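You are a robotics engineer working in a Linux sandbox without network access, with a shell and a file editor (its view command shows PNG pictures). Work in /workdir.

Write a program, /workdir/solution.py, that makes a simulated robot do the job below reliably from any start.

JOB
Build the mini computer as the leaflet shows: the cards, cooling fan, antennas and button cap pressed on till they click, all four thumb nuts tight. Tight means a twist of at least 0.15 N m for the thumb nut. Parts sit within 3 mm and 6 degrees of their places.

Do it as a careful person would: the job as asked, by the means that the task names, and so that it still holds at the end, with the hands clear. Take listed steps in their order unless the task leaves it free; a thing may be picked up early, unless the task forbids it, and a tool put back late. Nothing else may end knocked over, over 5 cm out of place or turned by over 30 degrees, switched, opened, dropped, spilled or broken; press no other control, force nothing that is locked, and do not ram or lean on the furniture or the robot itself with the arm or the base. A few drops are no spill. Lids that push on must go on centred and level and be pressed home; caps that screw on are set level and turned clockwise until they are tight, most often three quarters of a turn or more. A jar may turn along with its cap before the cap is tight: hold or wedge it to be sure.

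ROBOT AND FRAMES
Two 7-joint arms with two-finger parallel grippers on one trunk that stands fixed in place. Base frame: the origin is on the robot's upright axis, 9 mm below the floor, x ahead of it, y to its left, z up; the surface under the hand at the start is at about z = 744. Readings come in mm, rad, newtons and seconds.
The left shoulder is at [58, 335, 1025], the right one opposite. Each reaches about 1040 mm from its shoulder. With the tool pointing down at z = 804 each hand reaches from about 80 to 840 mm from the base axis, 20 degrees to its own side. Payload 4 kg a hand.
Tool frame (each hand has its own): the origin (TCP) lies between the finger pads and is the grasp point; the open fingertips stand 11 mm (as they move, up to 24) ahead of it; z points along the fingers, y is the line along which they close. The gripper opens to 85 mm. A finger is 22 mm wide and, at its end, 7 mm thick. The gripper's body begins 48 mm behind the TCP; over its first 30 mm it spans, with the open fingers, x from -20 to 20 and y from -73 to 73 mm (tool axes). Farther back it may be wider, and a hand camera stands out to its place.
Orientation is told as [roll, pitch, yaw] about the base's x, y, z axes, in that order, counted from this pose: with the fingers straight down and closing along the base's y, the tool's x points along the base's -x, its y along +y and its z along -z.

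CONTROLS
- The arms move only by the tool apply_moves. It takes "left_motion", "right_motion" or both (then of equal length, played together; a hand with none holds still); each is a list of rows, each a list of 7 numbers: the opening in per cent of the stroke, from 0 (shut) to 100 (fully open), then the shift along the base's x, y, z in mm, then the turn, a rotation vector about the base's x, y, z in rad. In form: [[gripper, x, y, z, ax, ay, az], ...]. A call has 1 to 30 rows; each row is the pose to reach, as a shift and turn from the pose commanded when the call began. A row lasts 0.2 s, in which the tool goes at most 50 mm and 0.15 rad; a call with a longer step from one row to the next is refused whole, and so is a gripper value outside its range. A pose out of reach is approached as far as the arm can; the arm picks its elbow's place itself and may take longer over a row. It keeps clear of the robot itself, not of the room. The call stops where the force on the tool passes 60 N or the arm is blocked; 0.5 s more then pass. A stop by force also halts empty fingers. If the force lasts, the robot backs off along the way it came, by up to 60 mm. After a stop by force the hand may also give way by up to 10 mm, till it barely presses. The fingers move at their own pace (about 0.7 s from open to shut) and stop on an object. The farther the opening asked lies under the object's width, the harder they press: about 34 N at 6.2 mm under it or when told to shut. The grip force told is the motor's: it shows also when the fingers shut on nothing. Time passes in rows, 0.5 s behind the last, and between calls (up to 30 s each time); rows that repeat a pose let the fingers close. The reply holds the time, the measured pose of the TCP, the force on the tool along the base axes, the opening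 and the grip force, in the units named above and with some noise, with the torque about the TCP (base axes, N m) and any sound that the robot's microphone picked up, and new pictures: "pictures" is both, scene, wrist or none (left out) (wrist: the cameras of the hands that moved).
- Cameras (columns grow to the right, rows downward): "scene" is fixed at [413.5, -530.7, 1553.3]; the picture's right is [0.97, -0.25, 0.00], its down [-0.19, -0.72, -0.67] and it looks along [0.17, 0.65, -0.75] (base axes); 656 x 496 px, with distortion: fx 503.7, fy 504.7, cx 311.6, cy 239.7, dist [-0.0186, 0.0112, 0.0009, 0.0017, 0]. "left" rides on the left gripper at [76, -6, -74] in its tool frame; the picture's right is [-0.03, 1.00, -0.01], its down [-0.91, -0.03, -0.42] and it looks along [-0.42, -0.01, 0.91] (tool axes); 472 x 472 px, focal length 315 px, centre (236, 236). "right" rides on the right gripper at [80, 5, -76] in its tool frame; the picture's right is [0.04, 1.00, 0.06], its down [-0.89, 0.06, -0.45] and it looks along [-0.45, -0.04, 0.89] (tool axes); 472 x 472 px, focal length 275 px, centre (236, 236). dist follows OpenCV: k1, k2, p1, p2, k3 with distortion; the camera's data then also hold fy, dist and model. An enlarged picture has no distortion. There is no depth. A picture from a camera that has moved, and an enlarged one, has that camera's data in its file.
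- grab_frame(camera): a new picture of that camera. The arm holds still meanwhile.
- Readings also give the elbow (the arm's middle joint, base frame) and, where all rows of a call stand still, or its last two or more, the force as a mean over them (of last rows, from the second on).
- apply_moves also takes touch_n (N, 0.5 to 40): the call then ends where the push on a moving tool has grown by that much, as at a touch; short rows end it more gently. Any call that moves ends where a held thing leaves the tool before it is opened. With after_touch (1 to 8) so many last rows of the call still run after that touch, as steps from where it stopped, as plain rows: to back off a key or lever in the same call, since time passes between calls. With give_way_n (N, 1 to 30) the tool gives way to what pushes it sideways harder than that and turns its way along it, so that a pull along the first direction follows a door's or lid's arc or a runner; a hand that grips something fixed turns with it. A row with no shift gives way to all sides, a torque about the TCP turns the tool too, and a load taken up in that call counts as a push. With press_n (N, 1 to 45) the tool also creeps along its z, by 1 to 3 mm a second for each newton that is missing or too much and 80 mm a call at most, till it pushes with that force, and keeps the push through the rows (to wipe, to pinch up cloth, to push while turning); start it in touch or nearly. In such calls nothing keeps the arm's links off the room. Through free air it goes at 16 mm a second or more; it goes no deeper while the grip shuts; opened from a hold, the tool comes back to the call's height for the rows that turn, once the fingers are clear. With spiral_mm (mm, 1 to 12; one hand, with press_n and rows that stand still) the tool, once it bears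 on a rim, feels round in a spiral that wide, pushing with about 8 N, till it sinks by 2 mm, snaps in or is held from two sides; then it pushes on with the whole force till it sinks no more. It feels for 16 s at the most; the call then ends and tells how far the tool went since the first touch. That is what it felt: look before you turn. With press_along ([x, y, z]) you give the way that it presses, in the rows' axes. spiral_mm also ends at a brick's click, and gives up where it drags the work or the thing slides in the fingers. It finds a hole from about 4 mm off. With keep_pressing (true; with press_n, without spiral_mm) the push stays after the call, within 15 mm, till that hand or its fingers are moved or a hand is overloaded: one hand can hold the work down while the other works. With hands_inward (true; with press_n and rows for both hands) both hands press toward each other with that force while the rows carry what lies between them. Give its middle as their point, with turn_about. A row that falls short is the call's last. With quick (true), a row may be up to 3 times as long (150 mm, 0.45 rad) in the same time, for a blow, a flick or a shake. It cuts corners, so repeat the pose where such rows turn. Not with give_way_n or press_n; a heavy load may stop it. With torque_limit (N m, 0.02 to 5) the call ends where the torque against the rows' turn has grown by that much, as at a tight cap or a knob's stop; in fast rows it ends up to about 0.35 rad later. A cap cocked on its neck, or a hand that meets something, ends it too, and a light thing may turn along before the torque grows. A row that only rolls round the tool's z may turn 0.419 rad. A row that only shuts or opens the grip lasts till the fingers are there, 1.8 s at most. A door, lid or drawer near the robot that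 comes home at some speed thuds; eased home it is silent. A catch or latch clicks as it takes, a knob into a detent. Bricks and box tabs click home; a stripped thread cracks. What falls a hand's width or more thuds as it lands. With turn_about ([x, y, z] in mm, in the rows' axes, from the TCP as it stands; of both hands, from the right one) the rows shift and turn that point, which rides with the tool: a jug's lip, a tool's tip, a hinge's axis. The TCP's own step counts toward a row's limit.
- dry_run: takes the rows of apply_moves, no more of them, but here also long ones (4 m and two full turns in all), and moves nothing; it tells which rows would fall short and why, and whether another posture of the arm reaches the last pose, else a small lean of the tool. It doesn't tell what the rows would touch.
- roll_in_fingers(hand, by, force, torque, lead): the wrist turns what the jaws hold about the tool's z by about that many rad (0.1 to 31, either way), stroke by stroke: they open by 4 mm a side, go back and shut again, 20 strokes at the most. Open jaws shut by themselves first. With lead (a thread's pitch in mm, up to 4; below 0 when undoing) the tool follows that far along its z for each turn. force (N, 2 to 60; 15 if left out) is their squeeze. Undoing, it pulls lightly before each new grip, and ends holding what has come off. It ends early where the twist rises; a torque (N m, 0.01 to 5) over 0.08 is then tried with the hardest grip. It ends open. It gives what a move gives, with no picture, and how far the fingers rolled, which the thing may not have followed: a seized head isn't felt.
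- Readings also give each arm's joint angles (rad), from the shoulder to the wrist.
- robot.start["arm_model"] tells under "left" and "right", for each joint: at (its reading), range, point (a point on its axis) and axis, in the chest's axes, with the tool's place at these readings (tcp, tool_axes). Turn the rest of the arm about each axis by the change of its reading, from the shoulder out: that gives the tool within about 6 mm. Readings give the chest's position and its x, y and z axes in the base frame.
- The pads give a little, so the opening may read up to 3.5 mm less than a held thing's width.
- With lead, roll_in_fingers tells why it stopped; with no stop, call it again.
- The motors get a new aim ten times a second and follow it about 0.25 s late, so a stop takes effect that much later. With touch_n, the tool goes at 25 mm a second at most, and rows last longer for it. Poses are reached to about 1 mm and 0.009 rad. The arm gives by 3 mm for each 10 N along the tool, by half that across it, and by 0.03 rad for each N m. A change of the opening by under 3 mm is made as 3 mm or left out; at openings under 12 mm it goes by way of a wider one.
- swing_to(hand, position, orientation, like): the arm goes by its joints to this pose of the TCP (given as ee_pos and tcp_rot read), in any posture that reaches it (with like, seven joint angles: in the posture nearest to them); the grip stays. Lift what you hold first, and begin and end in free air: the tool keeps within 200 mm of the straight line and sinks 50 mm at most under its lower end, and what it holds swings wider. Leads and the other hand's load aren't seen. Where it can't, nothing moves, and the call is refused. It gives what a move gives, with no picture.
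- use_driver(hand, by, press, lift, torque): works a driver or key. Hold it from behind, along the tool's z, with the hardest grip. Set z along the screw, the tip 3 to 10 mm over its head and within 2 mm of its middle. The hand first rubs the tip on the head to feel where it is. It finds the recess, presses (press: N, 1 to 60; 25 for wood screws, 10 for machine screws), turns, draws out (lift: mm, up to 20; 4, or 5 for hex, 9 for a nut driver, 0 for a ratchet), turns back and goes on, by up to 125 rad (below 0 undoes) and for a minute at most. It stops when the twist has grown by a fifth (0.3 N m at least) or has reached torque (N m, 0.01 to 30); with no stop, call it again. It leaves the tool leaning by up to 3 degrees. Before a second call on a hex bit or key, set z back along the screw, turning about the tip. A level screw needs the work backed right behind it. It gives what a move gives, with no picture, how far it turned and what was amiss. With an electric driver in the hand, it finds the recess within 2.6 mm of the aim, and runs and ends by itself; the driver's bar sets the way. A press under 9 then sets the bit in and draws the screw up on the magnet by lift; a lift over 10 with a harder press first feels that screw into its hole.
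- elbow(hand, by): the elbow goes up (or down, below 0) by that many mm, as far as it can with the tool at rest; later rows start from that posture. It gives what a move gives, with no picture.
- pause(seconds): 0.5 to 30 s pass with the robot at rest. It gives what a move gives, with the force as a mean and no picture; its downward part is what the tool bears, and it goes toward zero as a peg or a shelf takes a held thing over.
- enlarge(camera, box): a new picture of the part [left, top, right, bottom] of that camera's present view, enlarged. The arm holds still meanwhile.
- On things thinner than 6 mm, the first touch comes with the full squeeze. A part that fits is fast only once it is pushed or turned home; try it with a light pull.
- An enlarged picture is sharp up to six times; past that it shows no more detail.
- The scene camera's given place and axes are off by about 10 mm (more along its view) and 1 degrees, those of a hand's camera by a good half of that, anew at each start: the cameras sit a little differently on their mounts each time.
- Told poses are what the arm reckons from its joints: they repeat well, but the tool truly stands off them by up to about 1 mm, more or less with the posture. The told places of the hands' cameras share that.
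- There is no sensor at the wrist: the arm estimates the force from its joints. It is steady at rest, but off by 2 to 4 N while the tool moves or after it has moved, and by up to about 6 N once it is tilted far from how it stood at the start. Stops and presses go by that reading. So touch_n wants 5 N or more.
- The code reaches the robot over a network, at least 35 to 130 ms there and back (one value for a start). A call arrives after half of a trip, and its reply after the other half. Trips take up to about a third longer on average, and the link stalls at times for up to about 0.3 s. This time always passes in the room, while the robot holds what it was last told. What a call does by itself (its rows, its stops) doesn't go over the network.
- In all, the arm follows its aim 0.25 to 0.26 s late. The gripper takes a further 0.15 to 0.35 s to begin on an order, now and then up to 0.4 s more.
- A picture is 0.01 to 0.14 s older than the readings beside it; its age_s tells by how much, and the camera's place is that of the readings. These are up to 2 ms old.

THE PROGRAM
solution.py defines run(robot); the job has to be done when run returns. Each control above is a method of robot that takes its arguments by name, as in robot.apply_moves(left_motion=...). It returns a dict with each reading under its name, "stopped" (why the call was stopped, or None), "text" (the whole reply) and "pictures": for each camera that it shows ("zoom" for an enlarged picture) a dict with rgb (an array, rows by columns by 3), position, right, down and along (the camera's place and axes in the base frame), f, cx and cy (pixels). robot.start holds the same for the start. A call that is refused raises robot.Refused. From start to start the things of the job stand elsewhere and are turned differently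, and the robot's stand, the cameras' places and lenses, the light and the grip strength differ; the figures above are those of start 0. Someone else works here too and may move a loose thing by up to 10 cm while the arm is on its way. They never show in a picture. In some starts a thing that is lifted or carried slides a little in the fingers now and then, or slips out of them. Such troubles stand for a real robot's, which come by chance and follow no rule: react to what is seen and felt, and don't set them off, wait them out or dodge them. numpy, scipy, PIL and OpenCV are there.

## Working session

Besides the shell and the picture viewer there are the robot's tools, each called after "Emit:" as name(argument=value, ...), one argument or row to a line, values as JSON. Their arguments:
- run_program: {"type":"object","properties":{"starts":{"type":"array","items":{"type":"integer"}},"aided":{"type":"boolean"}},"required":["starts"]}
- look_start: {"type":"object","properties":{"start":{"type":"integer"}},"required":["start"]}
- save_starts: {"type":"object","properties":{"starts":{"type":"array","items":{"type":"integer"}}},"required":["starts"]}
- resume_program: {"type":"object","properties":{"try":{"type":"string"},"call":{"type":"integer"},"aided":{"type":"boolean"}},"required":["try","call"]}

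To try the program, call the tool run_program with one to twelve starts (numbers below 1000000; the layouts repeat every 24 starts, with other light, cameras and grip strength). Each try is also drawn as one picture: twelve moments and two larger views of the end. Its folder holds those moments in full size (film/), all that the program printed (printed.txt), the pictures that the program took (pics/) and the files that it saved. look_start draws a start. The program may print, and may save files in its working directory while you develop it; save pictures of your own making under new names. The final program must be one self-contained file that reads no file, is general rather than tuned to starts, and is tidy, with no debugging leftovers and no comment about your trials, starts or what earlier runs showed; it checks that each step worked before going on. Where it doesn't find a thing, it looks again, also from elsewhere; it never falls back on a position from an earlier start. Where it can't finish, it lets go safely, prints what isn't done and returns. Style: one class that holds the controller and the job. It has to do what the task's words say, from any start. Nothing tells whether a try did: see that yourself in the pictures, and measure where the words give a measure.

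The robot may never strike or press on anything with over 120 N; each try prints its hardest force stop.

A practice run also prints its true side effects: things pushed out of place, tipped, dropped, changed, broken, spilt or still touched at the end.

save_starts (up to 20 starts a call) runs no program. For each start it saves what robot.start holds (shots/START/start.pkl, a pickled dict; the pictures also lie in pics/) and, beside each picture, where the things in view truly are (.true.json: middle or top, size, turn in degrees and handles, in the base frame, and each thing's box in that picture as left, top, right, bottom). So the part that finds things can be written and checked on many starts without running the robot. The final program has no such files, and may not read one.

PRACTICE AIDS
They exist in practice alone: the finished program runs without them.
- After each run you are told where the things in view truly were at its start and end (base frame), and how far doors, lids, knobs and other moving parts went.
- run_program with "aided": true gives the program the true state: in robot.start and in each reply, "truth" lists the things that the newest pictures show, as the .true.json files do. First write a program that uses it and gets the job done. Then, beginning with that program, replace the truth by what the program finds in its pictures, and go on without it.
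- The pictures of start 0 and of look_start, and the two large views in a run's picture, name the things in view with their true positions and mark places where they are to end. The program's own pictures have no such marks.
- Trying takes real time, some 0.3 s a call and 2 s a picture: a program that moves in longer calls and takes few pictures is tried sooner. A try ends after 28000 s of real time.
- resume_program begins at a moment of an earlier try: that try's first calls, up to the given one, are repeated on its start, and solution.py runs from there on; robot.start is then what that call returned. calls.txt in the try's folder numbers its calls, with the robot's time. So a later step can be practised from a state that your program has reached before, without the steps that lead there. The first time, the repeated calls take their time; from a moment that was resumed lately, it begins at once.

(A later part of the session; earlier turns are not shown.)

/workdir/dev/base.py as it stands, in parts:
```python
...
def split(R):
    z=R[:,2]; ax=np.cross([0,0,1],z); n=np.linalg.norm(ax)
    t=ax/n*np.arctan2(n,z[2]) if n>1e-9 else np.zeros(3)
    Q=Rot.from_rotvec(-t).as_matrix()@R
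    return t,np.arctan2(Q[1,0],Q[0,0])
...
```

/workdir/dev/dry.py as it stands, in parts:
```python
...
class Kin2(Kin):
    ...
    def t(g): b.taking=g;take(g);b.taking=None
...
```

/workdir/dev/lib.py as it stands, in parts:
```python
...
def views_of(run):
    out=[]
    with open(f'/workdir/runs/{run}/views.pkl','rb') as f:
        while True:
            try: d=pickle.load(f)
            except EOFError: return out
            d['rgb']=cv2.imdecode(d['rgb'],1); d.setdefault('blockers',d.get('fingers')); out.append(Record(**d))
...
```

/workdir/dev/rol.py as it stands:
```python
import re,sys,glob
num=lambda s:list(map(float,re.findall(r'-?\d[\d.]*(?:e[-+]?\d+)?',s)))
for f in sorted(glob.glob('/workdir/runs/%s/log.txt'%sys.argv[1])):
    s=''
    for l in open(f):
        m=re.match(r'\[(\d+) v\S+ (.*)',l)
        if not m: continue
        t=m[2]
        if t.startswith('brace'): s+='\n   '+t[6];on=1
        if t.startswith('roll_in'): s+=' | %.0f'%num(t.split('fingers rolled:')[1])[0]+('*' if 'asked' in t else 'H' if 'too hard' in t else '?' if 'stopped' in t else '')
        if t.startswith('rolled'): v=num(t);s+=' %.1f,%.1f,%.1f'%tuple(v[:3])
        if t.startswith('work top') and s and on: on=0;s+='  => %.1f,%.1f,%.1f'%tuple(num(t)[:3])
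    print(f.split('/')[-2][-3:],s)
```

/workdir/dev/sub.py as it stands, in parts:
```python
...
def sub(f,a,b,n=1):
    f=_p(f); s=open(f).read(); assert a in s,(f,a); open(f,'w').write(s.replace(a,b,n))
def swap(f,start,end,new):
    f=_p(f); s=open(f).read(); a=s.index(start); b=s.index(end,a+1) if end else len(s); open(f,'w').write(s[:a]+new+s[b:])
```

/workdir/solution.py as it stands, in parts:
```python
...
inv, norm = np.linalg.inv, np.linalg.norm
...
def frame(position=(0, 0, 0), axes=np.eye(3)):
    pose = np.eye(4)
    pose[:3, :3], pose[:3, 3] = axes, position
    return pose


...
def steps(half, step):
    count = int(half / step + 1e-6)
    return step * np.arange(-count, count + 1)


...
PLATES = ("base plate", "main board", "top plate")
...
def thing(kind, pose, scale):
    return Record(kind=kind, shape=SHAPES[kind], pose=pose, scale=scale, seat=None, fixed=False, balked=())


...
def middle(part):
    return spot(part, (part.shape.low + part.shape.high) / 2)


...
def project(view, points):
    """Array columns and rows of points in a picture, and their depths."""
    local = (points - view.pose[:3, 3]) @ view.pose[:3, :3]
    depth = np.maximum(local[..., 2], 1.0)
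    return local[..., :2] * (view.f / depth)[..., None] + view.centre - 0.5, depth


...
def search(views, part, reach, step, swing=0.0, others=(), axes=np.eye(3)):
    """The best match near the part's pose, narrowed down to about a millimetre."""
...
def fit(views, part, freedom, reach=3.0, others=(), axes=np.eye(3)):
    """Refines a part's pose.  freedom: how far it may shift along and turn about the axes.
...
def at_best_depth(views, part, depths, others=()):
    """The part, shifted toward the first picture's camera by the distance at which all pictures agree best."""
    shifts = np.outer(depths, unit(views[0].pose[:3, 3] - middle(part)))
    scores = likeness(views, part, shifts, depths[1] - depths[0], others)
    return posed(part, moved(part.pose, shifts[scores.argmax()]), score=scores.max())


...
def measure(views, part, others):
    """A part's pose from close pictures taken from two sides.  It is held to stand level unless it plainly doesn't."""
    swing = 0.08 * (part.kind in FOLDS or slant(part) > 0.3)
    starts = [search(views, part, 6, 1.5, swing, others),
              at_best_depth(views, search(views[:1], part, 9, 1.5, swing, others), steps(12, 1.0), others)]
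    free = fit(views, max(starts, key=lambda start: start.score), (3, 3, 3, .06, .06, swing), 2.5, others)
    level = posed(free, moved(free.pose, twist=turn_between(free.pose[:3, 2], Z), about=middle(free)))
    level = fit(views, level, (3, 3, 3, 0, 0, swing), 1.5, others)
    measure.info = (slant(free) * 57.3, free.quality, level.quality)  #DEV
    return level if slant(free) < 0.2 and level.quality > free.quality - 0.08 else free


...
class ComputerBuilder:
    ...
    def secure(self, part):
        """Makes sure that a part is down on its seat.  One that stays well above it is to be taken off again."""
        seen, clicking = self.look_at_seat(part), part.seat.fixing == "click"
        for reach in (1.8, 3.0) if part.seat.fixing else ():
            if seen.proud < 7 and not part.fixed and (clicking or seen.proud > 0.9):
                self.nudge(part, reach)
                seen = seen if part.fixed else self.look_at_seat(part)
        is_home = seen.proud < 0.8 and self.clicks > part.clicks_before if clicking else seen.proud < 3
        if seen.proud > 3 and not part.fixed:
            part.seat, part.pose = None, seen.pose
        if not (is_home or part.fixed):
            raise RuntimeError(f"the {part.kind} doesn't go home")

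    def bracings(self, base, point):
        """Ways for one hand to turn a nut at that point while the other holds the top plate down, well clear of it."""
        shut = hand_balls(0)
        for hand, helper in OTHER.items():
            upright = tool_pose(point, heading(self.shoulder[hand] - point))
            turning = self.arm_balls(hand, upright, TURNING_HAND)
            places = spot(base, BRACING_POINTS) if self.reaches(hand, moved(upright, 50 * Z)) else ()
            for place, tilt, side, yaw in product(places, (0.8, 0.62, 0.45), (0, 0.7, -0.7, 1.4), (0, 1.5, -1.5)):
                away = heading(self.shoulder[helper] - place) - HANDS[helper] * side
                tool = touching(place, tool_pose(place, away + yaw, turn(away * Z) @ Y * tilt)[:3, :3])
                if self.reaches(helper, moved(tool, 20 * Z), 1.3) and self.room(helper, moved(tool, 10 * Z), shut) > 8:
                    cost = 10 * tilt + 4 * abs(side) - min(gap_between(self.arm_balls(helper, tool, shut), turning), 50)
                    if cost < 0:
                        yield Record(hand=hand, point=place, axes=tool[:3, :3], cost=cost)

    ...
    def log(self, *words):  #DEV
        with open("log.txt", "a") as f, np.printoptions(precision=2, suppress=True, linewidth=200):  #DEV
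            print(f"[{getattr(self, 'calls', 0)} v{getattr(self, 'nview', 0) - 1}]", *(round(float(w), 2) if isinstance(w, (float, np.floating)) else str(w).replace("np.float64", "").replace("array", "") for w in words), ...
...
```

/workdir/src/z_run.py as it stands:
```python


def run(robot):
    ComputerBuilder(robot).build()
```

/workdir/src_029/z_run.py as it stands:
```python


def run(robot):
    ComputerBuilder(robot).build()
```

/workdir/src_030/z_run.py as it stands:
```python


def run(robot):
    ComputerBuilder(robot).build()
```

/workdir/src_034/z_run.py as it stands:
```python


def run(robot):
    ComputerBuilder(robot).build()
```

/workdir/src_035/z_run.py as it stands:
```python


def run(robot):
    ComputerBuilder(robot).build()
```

View /workdir/view/a.png

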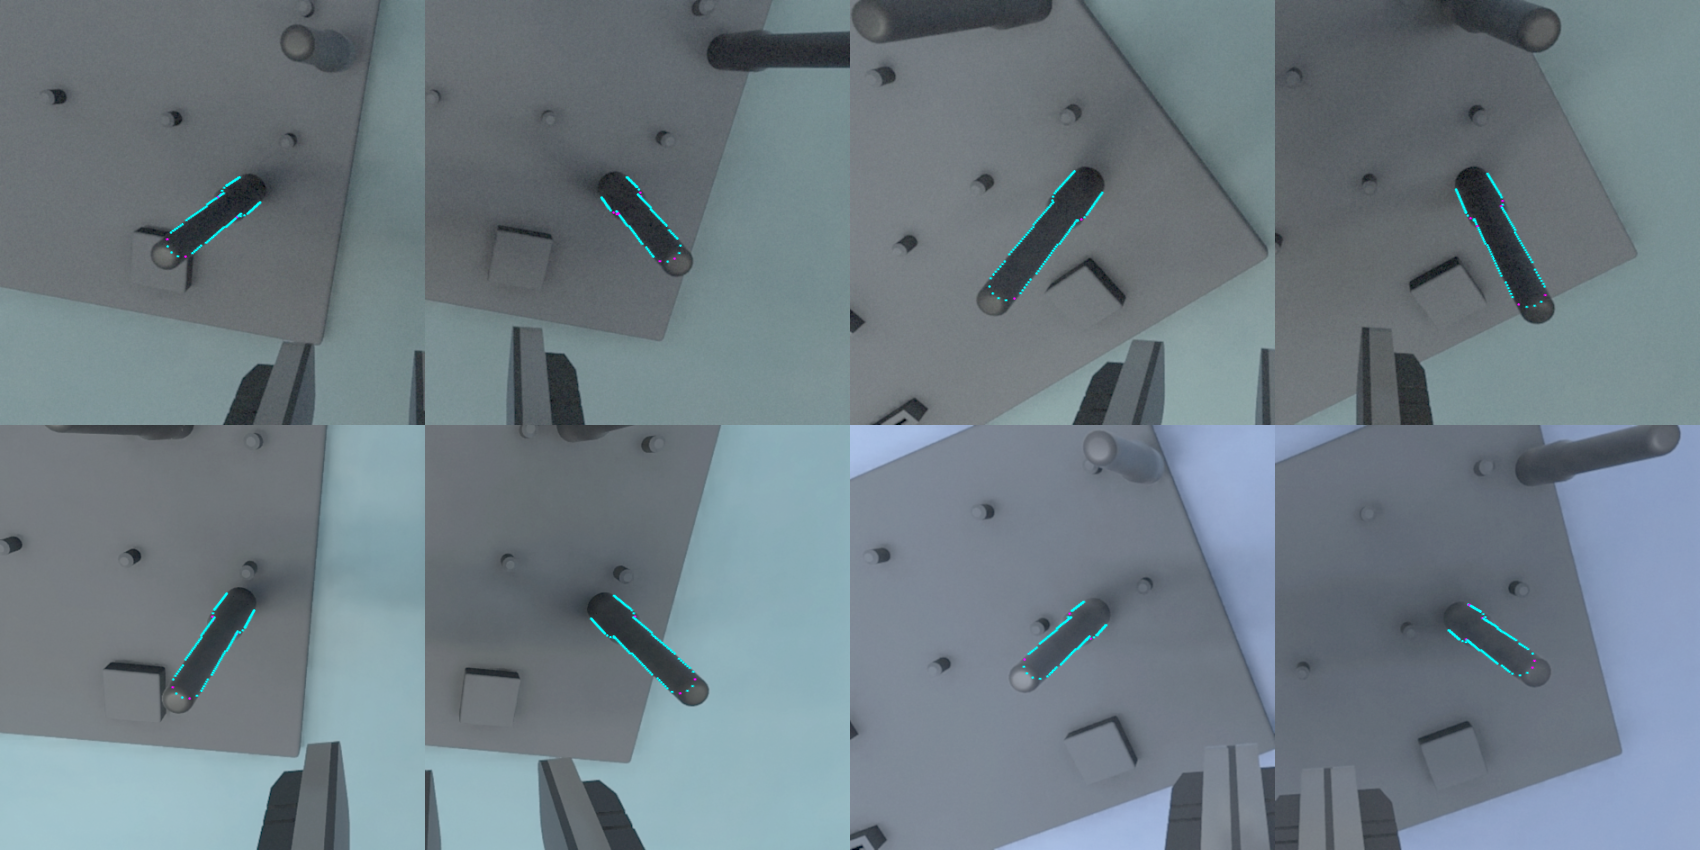

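```bash
cd /workdir/dev; cat > e.py <<'E'
from sub import *
sub('c_vision','''    starts = [search(views, part, 6, 1.5, swing, others),
              at_best_depth(views, search(views[:1], part, 9, 1.5, swing, others), steps(12, 1.0), others)]
    free = fit(views, max(starts, key=lambda start: start.score), (3, 3, 3, .06, .06, swing), 2.5, others)
''','''    same_height = search(views, part, 6, 1.5, swing, others)
    any_height = at_best_depth(views, search(views[:1], part, 9, 1.5, swing, others), steps(12, 1.0), others)
    start = any_height if any_height.score > 1.05 * same_height.score else same_height
    free = fit(views, start, (3, 3, 3, .06, .06, swing), 2.5, others)
''')
E
python3 e.py; cat > t.py <<'E'
from lib import *
D=[]
for run in ('038_start381','038_start375','038_start366'):
    V=views_of(run)
    for m in re.finditer(r'v(\d+)\] (look|seated) ([a-z ]+) \[([^\]]*)\] (\S+) (\S+) (\S+)',open(f'/workdir/runs/{run}/log.txt').read()):
        d=np.array(list(map(float,m[4].split())));i=int(m[1]);vs=V[i-1:i+1] if m[2]=='look' or m[3] in PLATES else V[i-2:i]
        T=[thing(*t) for t in vs[0].things]
        p=min((t for t in T if t.kind==m[3]),key=lambda t:norm(project(vs[0],middle(t))[0]-236)+norm(project(vs[1],middle(t))[0]-236));O=[t for t in T if t is not p]
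        s=measure(vs,p,O);e=middle(s)-middle(p)-d;D.append(abs(e[2]))
        if abs(e[2])>0.4 or s.quality<float(m[7])-.05: print(run,i,m[2],m[3],d,m[7],'->',(e+d).round(1),round(s.quality,2))
print(len(D),np.percentile(D,[50,90]))
E
timeout 550 python3 t.py 2>&1 | cut -c1-160 | head -30; timeout 300 python3 dry.py 025_start0 025_start13 2>&1 | grep -c "is built"; cd ..; dev/build.sh src/z_run.py final; grep -c "DEV\|self.log\|pickle\|open(" solution.py; awk 'length>130' solution.py | wc -l; python3 -m pyflakes solution.py 2>&1 | head -3; diff sol_035.py solution.py | grep "^>" | cut -c1-135
```

```text
038_start381 86 seated spacer [-0.21  0.3  -6.49] 0.82 -> [0.3 0.4 0.1] 0.86
038_start381 174 look antenna [-1.73 -0.83 -7.66] 0.95 -> [-1.7 -0.8  0.3] 0.99
038_start375 119 seated spacer [ -0.03   0.32 -11.51] 0.77 -> [0.1 0.3 0.8] 0.89
038_start366 51 seated memory stick [ 0.24  0.77 -0.14] 0.56 -> [ 1.1 -0.6 -0.7] 0.42
038_start366 59 seated memory stick [ 0.86 -1.84  4.02] 0.41 -> [ 0.7 -1.6  0.6] 0.37
038_start366 89 seated cooling fan [-0.51  1.68  0.16] 0.52 -> [0.7 0.5 1. ] 0.58
038_start366 179 look antenna [ -0.35  -0.72 -10.9 ] 0.95 -> [-0.3 -0.7 -0.4] 0.97
117 [0.004 0.041]
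2
2005 solution.py
0
3
python3.13: No module named pyflakes
>     same_height = search(views, part, 6, 1.5, swing, others)
>     any_height = at_best_depth(views, search(views[:1], part, 9, 1.5, swing, others), steps(12, 1.0), others)
>     start = any_height if any_height.score > 1.05 * same_height.score else same_height
>     free = fit(views, start, (3, 3, 3, .06, .06, swing), 2.5, others)
> SLIDING = 2.2  # a hand that sinks farther than this while it presses is sliding down what it holds
>         best = None
>         for far, step, swing, enough in ((0, 1.5, 0, 1), (12, 3, 0.1, 0.9), (130, 8, 0.7, 0.5)):
>             if far <= reach and not (best and best.quality > enough):  # a fit that is off by one vent slot looks fairly good
>                 is_likely = apart(seen, carrier) < 2.5 or (seen.quality > 0.65 and found.score > 0.2)
>                 if is_likely and seen.quality > (best.quality + 0.06 if best else 0.5):
>                     best = seen
>         if best:
>             change = best.pose @ inv(carrier.pose)
>             for part in list(filter(rides, self.things)):
>                 part.pose = change @ part.pose
>         return bool(best)
>         """Lowers the tool to the pose that seats the part, feeling round where it catches; tells whether the part is in."""
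>             height = (self.tool(hand) - tool)[2, 3]
>             is_in = height < max(entry - 10, np.clip(entry - 1.5, 2, 4.5)) or self.clicks > clicks
>             if not again and -2 < height < 2.7 and (self.tool(hand) - tool)[2, 3] < height - SLIDING:
>                 return True  # the part rests on its catch, which is stiffer than the grip
>         grasp, seat, clicks = self.held[hand], self.sight_seat(hand, step), self.clicks
>         is_in = self.feel_home(hand, tool, step)
>         self.ease(hand)  # a part that was cocked may click only now
>         if not is_in and self.clicks == clicks:
>         part.seat, part.grasp, part.clicks_before = step, grasp, clicks
>         part.fixed = step.fixing == "click" and self.clicks > clicks
>         """With the fingertips, presses and rocks a part till it clicks, or rubs it lightly so that it sinks off a rim."""
>         hand, clicks, clicking = part.grasp.hand, self.clicks, part.seat.fixing == "click"
>         here = self.tool(hand)
>         circle = [here, *(moved(here, turn(k * PI / 4 * Z) @ X * reach) for k in range(10)), here, here]
>         if not clicking:
>             self.follow(hand, [moved(pose, -1.2 * Z) for pose in circle])
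>         elif not self.press_till_click(hand, clicks):
>             self.press(hand, 41, [moved(pose, (self.tool(hand) - here)[2, 3] * Z) for pose in circle])
>         part.fixed = clicking and self.clicks > clicks
>                 seen = seen if part.fixed else self.look_at_seat(part)
>         is_home = seen.proud < 0.8 and self.clicks > part.clicks_before if clicking else seen.proud < 3
>         if not (is_home or part.fixed):
>         for depth in np.minimum(2.3 * np.arange(1, 8), nut.seat.short * self.scale):
>             self.opening[hand] = self.width(hand)
>             crept = (self.tool(hand) @ grasp.in_hand - nut.pose)[2, 3] + depth  # the fingers work their way up the nut
>             if crept > 2:
>                 self.feel(hand, moved(self.tool(hand), -crept * Z))
```

```bash
cd /workdir/dev; cat > e.py <<'E'
from sub import *
swap('h_job','        is_home = seen.proud','    def bracings','''        if part.fixed:
            return
        if seen.proud > 3 or (clicking and self.clicks == part.clicks_before):
            part.seat, part.pose = None, seen.pose
        if not part.seat or (clicking and seen.proud > 0.8):
            raise RuntimeError(f"the {part.kind} doesn't go home")

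''')
sub('h_job','One that stays well above it is to be taken off again.','One that stays high or never clicks is to be taken off again.')
E
python3 e.py; cd ..; dev/build.sh src/z_run.py final; awk 'length>130{print NR": "$0}' solution.py; python3 dev/rol.py '038_start49*'; grep -h lowered runs/038*/log.txt | wc -l;  grep -h lowered runs/038*/log.txt | head -5; python3 dev/clk.py '038_start[34][679][2346]' | cut -c1-520; head -30 solution.py; tail -8 solution.py
```

```text
2006 solution.py
1231:                 found.append(max((fit(views, way, (3, 3, 0, 0, 0, 0.05 * (swing > 0)), 3, self.things) for way in ways), key=merit))
1425:             balks = sum(abs(way.tool[:3, 1] @ tool[:3, 1]) > 0.85 and norm(at(way.tool - tool, 15 * Z)) < 12 for tool in part.balked)
1504:                 taking.pose = frame(place + height * Z, np.c_[-Z, side, np.cross(-Z, side)] @ [down, across, np.cross(down, across)])
492 
   l | 16 -0.5,-0.2,-1.5 | 13 -0.2,-1.4,-3.3 | 13 1.2,-0.9,-5.1 | 2* 1.7,0.4,-6.0  => 1.8,0.6,-0.0
   r | 16 -0.2,-0.5,1.3 | 16 -0.8,-1.4,-1.1 | 10* 0.1,-2.3,-3.5  => 0.3,-1.7,-1.2
   r | 16 1.8,1.3,0.8 | 16 0.2,-0.5,0.6 | 12* 0.2,1.0,-5.1  => 1.7,-0.1,-0.8
   l | 16 0.0,-0.1,-1.5 | 13 0.8,0.5,-2.8 | 13 0.2,0.7,-2.1 | 2* 1.2,0.6,-7.4  => 1.1,1.1,-0.3
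494 
   l | 16 -0.6,0.6,-2.2 | 16 -0.6,0.5,-2.8 | 14 -0.6,0.6,-6.2 | 3* -0.8,1.6,-5.1  => 0.8,1.2,0.5
   r | 16 -0.9,-0.2,-1.3 | 16 -1.0,0.2,-3.6 | 14 -0.1,-0.1,-5.4 | 1* -1.4,-0.0,-4.6  => -1.0,-0.2,-0.9
   r | 16 -1.0,0.4,-0.2 | 16 -0.5,0.9,-4.8 | 16 -0.7,0.2,-7.0 | 3* -1.2,0.5,-6.6  => 0.1,-0.5,-0.6
   l | 16 0.2,-0.0,-2.8 | 16 1.9,0.7,-4.1 | 14* 0.7,0.4,-5.8  => 1.9,0.8,-0.1
21
[531 v158] lowered 2.28 [-1.17 -0.9  -4.62]
[573 v167] lowered 3.18 [ 0.07 -0.76 -2.82]
[500 v148] lowered 3.3 [ 0.45 -0.45 -7.12]
[542 v157] lowered 2.68 [-0.46 -0.32 -5.12]
[585 v166] lowered 2.4 [ 0.84  1.81 -7.22]
362 mem t1.0 >f0.1 22:-1.2! | mem t0.8 >f0.3 22:-1.7! | net t0.7 >f0.6 22:-0.5 35:-1.6! | sto t0.5 >f0.5 22:-1.4 35:-1.5 41:-1.6 45:-1.7 41:-1.1! | coo t0.5 >f1.0 22:-0.7 35:-2.0! | but t1.3 >f1.4 22:-1.4! | ant t-0.4 >f-0.2! | ant t0.4 >f0.1!
366 mem t0.2 >f-0.1 22:-0.9 35:-1.3 41:-7.9! | mem t0.1 >f-0.2 22:-0.7 35:-1.2 41:-1.0! | net t2.0 >f-0.3 22:-0.7 35:-1.6! | sto t-0.0! | coo t0.3 >f0.1 22:-1.5! | but t0.9 >f1.2 22:-1.8! | ant t-2.5 >f0.2 22:-1.4! | ant t5.8 10:-6.9!
373 mem t0.7 >f-0.1 22:-0.6 35:-1.1 41:-1.1 45:-1.1 41:-1.9 3:-1.0! | mem t0.5 >f0.3 22:-1.2 35:-1.8 41:-2.4 3:-1.2! | net t0.4 >f0.0 22:-1.5! | sto t0.2! | coo t1.7 >f0.5 22:-0.3 35:-1.3! | but t1.7 >f1.1 22:-1.8! | ant t1.6 >f0.5 22:-1.3 35:-1.8 41:-1.9 45:-1.9 41:-1.7! | ant t1.6 22:-0.6 35:-4.7 41:-5.7 45:-5.8 >f0.4 22:-1.0 35:-1.8!
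492 mem t-0.1 22:-0.2 35:-1.3! | mem t1.2 22:-0.2 35:-0.3 41:-0.4 45:-1.2! | net t1.4 22:-0.3 35:-1.4! | sto t3.7 10:-3.9! | coo t0.4 22:-1.3! | but t1.0 22:-0.3 35:-1.2! | ant t0.2! | ant t7.4 10:-8.3!
494 mem t0.1 22:-1.4! | mem t-0.0 22:-1.2! | net t1.0 22:-0.5 35:-1.5! | sto t1.3 22:-0.2 35:-1.4! | coo t0.8 22:-1.4! | but t1.4 22:-0.3 35:-4.4 41:-4.1 >f1.5 22:-0.6 35:-1.5! | ant t1.2 22:-1.6! | ant t0.2 22:-1.1!
"""Builds the mini computer of the leaflet with two arms.

Each part has a small solid model.  The hand cameras are calibrated on the base
plate, the parts are found by fitting their models' outlines to the pictures, and
every part is measured again in the fingers, over its seat, before it goes in.
Lengths are in mm, angles in rad; poses are 4 x 4 matrices in the base frame.
"""
from itertools import islice, product
from types import SimpleNamespace as Record

import cv2
import numpy as np
from scipy.spatial.distance import cdist
from scipy.spatial.transform import Rotation

# ---------------------------------------------------------------- geometry

X, Y, Z = np.eye(3)
PI = np.pi
FINGERS_DOWN = np.diag([-1.0, 1.0, -1.0])
SIGNS = [(1, 1), (-1, 1), (-1, -1), (1, -1)]
inv, norm = np.linalg.inv, np.linalg.norm


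def turn(vector):
    return Rotation.from_rotvec(vector).as_matrix()


def turn_of(matrix):
    return Rotation.from_matrix(matrix[:3, :3]).as_rotvec()
        if self.holder():
            self.put_aside(self.holder())
        for hand in HANDS:
            self.park(hand)


def run(robot):
    ComputerBuilder(robot).build()
```

```bash
cd /workdir/dev; cat > e.py <<'E'
from sub import *
sub('f_survey','''found.append(max((fit(views, way, (3, 3, 0, 0, 0, 0.05 * (swing > 0)), 3, self.things) for way in ways), key=merit))''',
'''fits = [fit(views, way, (3, 3, 0, 0, 0, 0.05 * (swing > 0)), 3, self.things) for way in ways]
                found.append(max(fits, key=merit))''')
sub('g_handle',''' < 12 for tool in part.balked)''',''' < 12
                        for tool in part.balked)''')
sub('g_handle','''taking.pose = frame(place + height * Z, np.c_[-Z, side, np.cross(-Z, side)] @ [down, across, np.cross(down, across)])''',
'''taking.pose = frame(place + height * Z,
                                    np.c_[-Z, side, np.cross(-Z, side)] @ [down, across, np.cross(down, across)])''')
E
python3 e.py; grep -n "\bfits\b" ../src/f_survey.py | cut -c1-140; timeout 300 python3 dry.py 025_start0 025_start13 2>&1 | grep -c "is built"; cd ..; dev/build.sh src/z_run.py final; python3 -c "import solution"; rm -rf __pycache__; grep -c "DEV\|self.log\|pickle\|open(" solution.py; awk 'length>130' solution.py | wc -l; cp solution.py sol_039.py; rm -rf src_039; cp -r src src_039
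```

```text
107:                fits = [fit(views, way, (3, 3, 0, 0, 0, 0.05 * (swing > 0)), 3, self.things) for way in ways]
108:                found.append(max(fits, key=merit))
2
2009 solution.py
0
0
```

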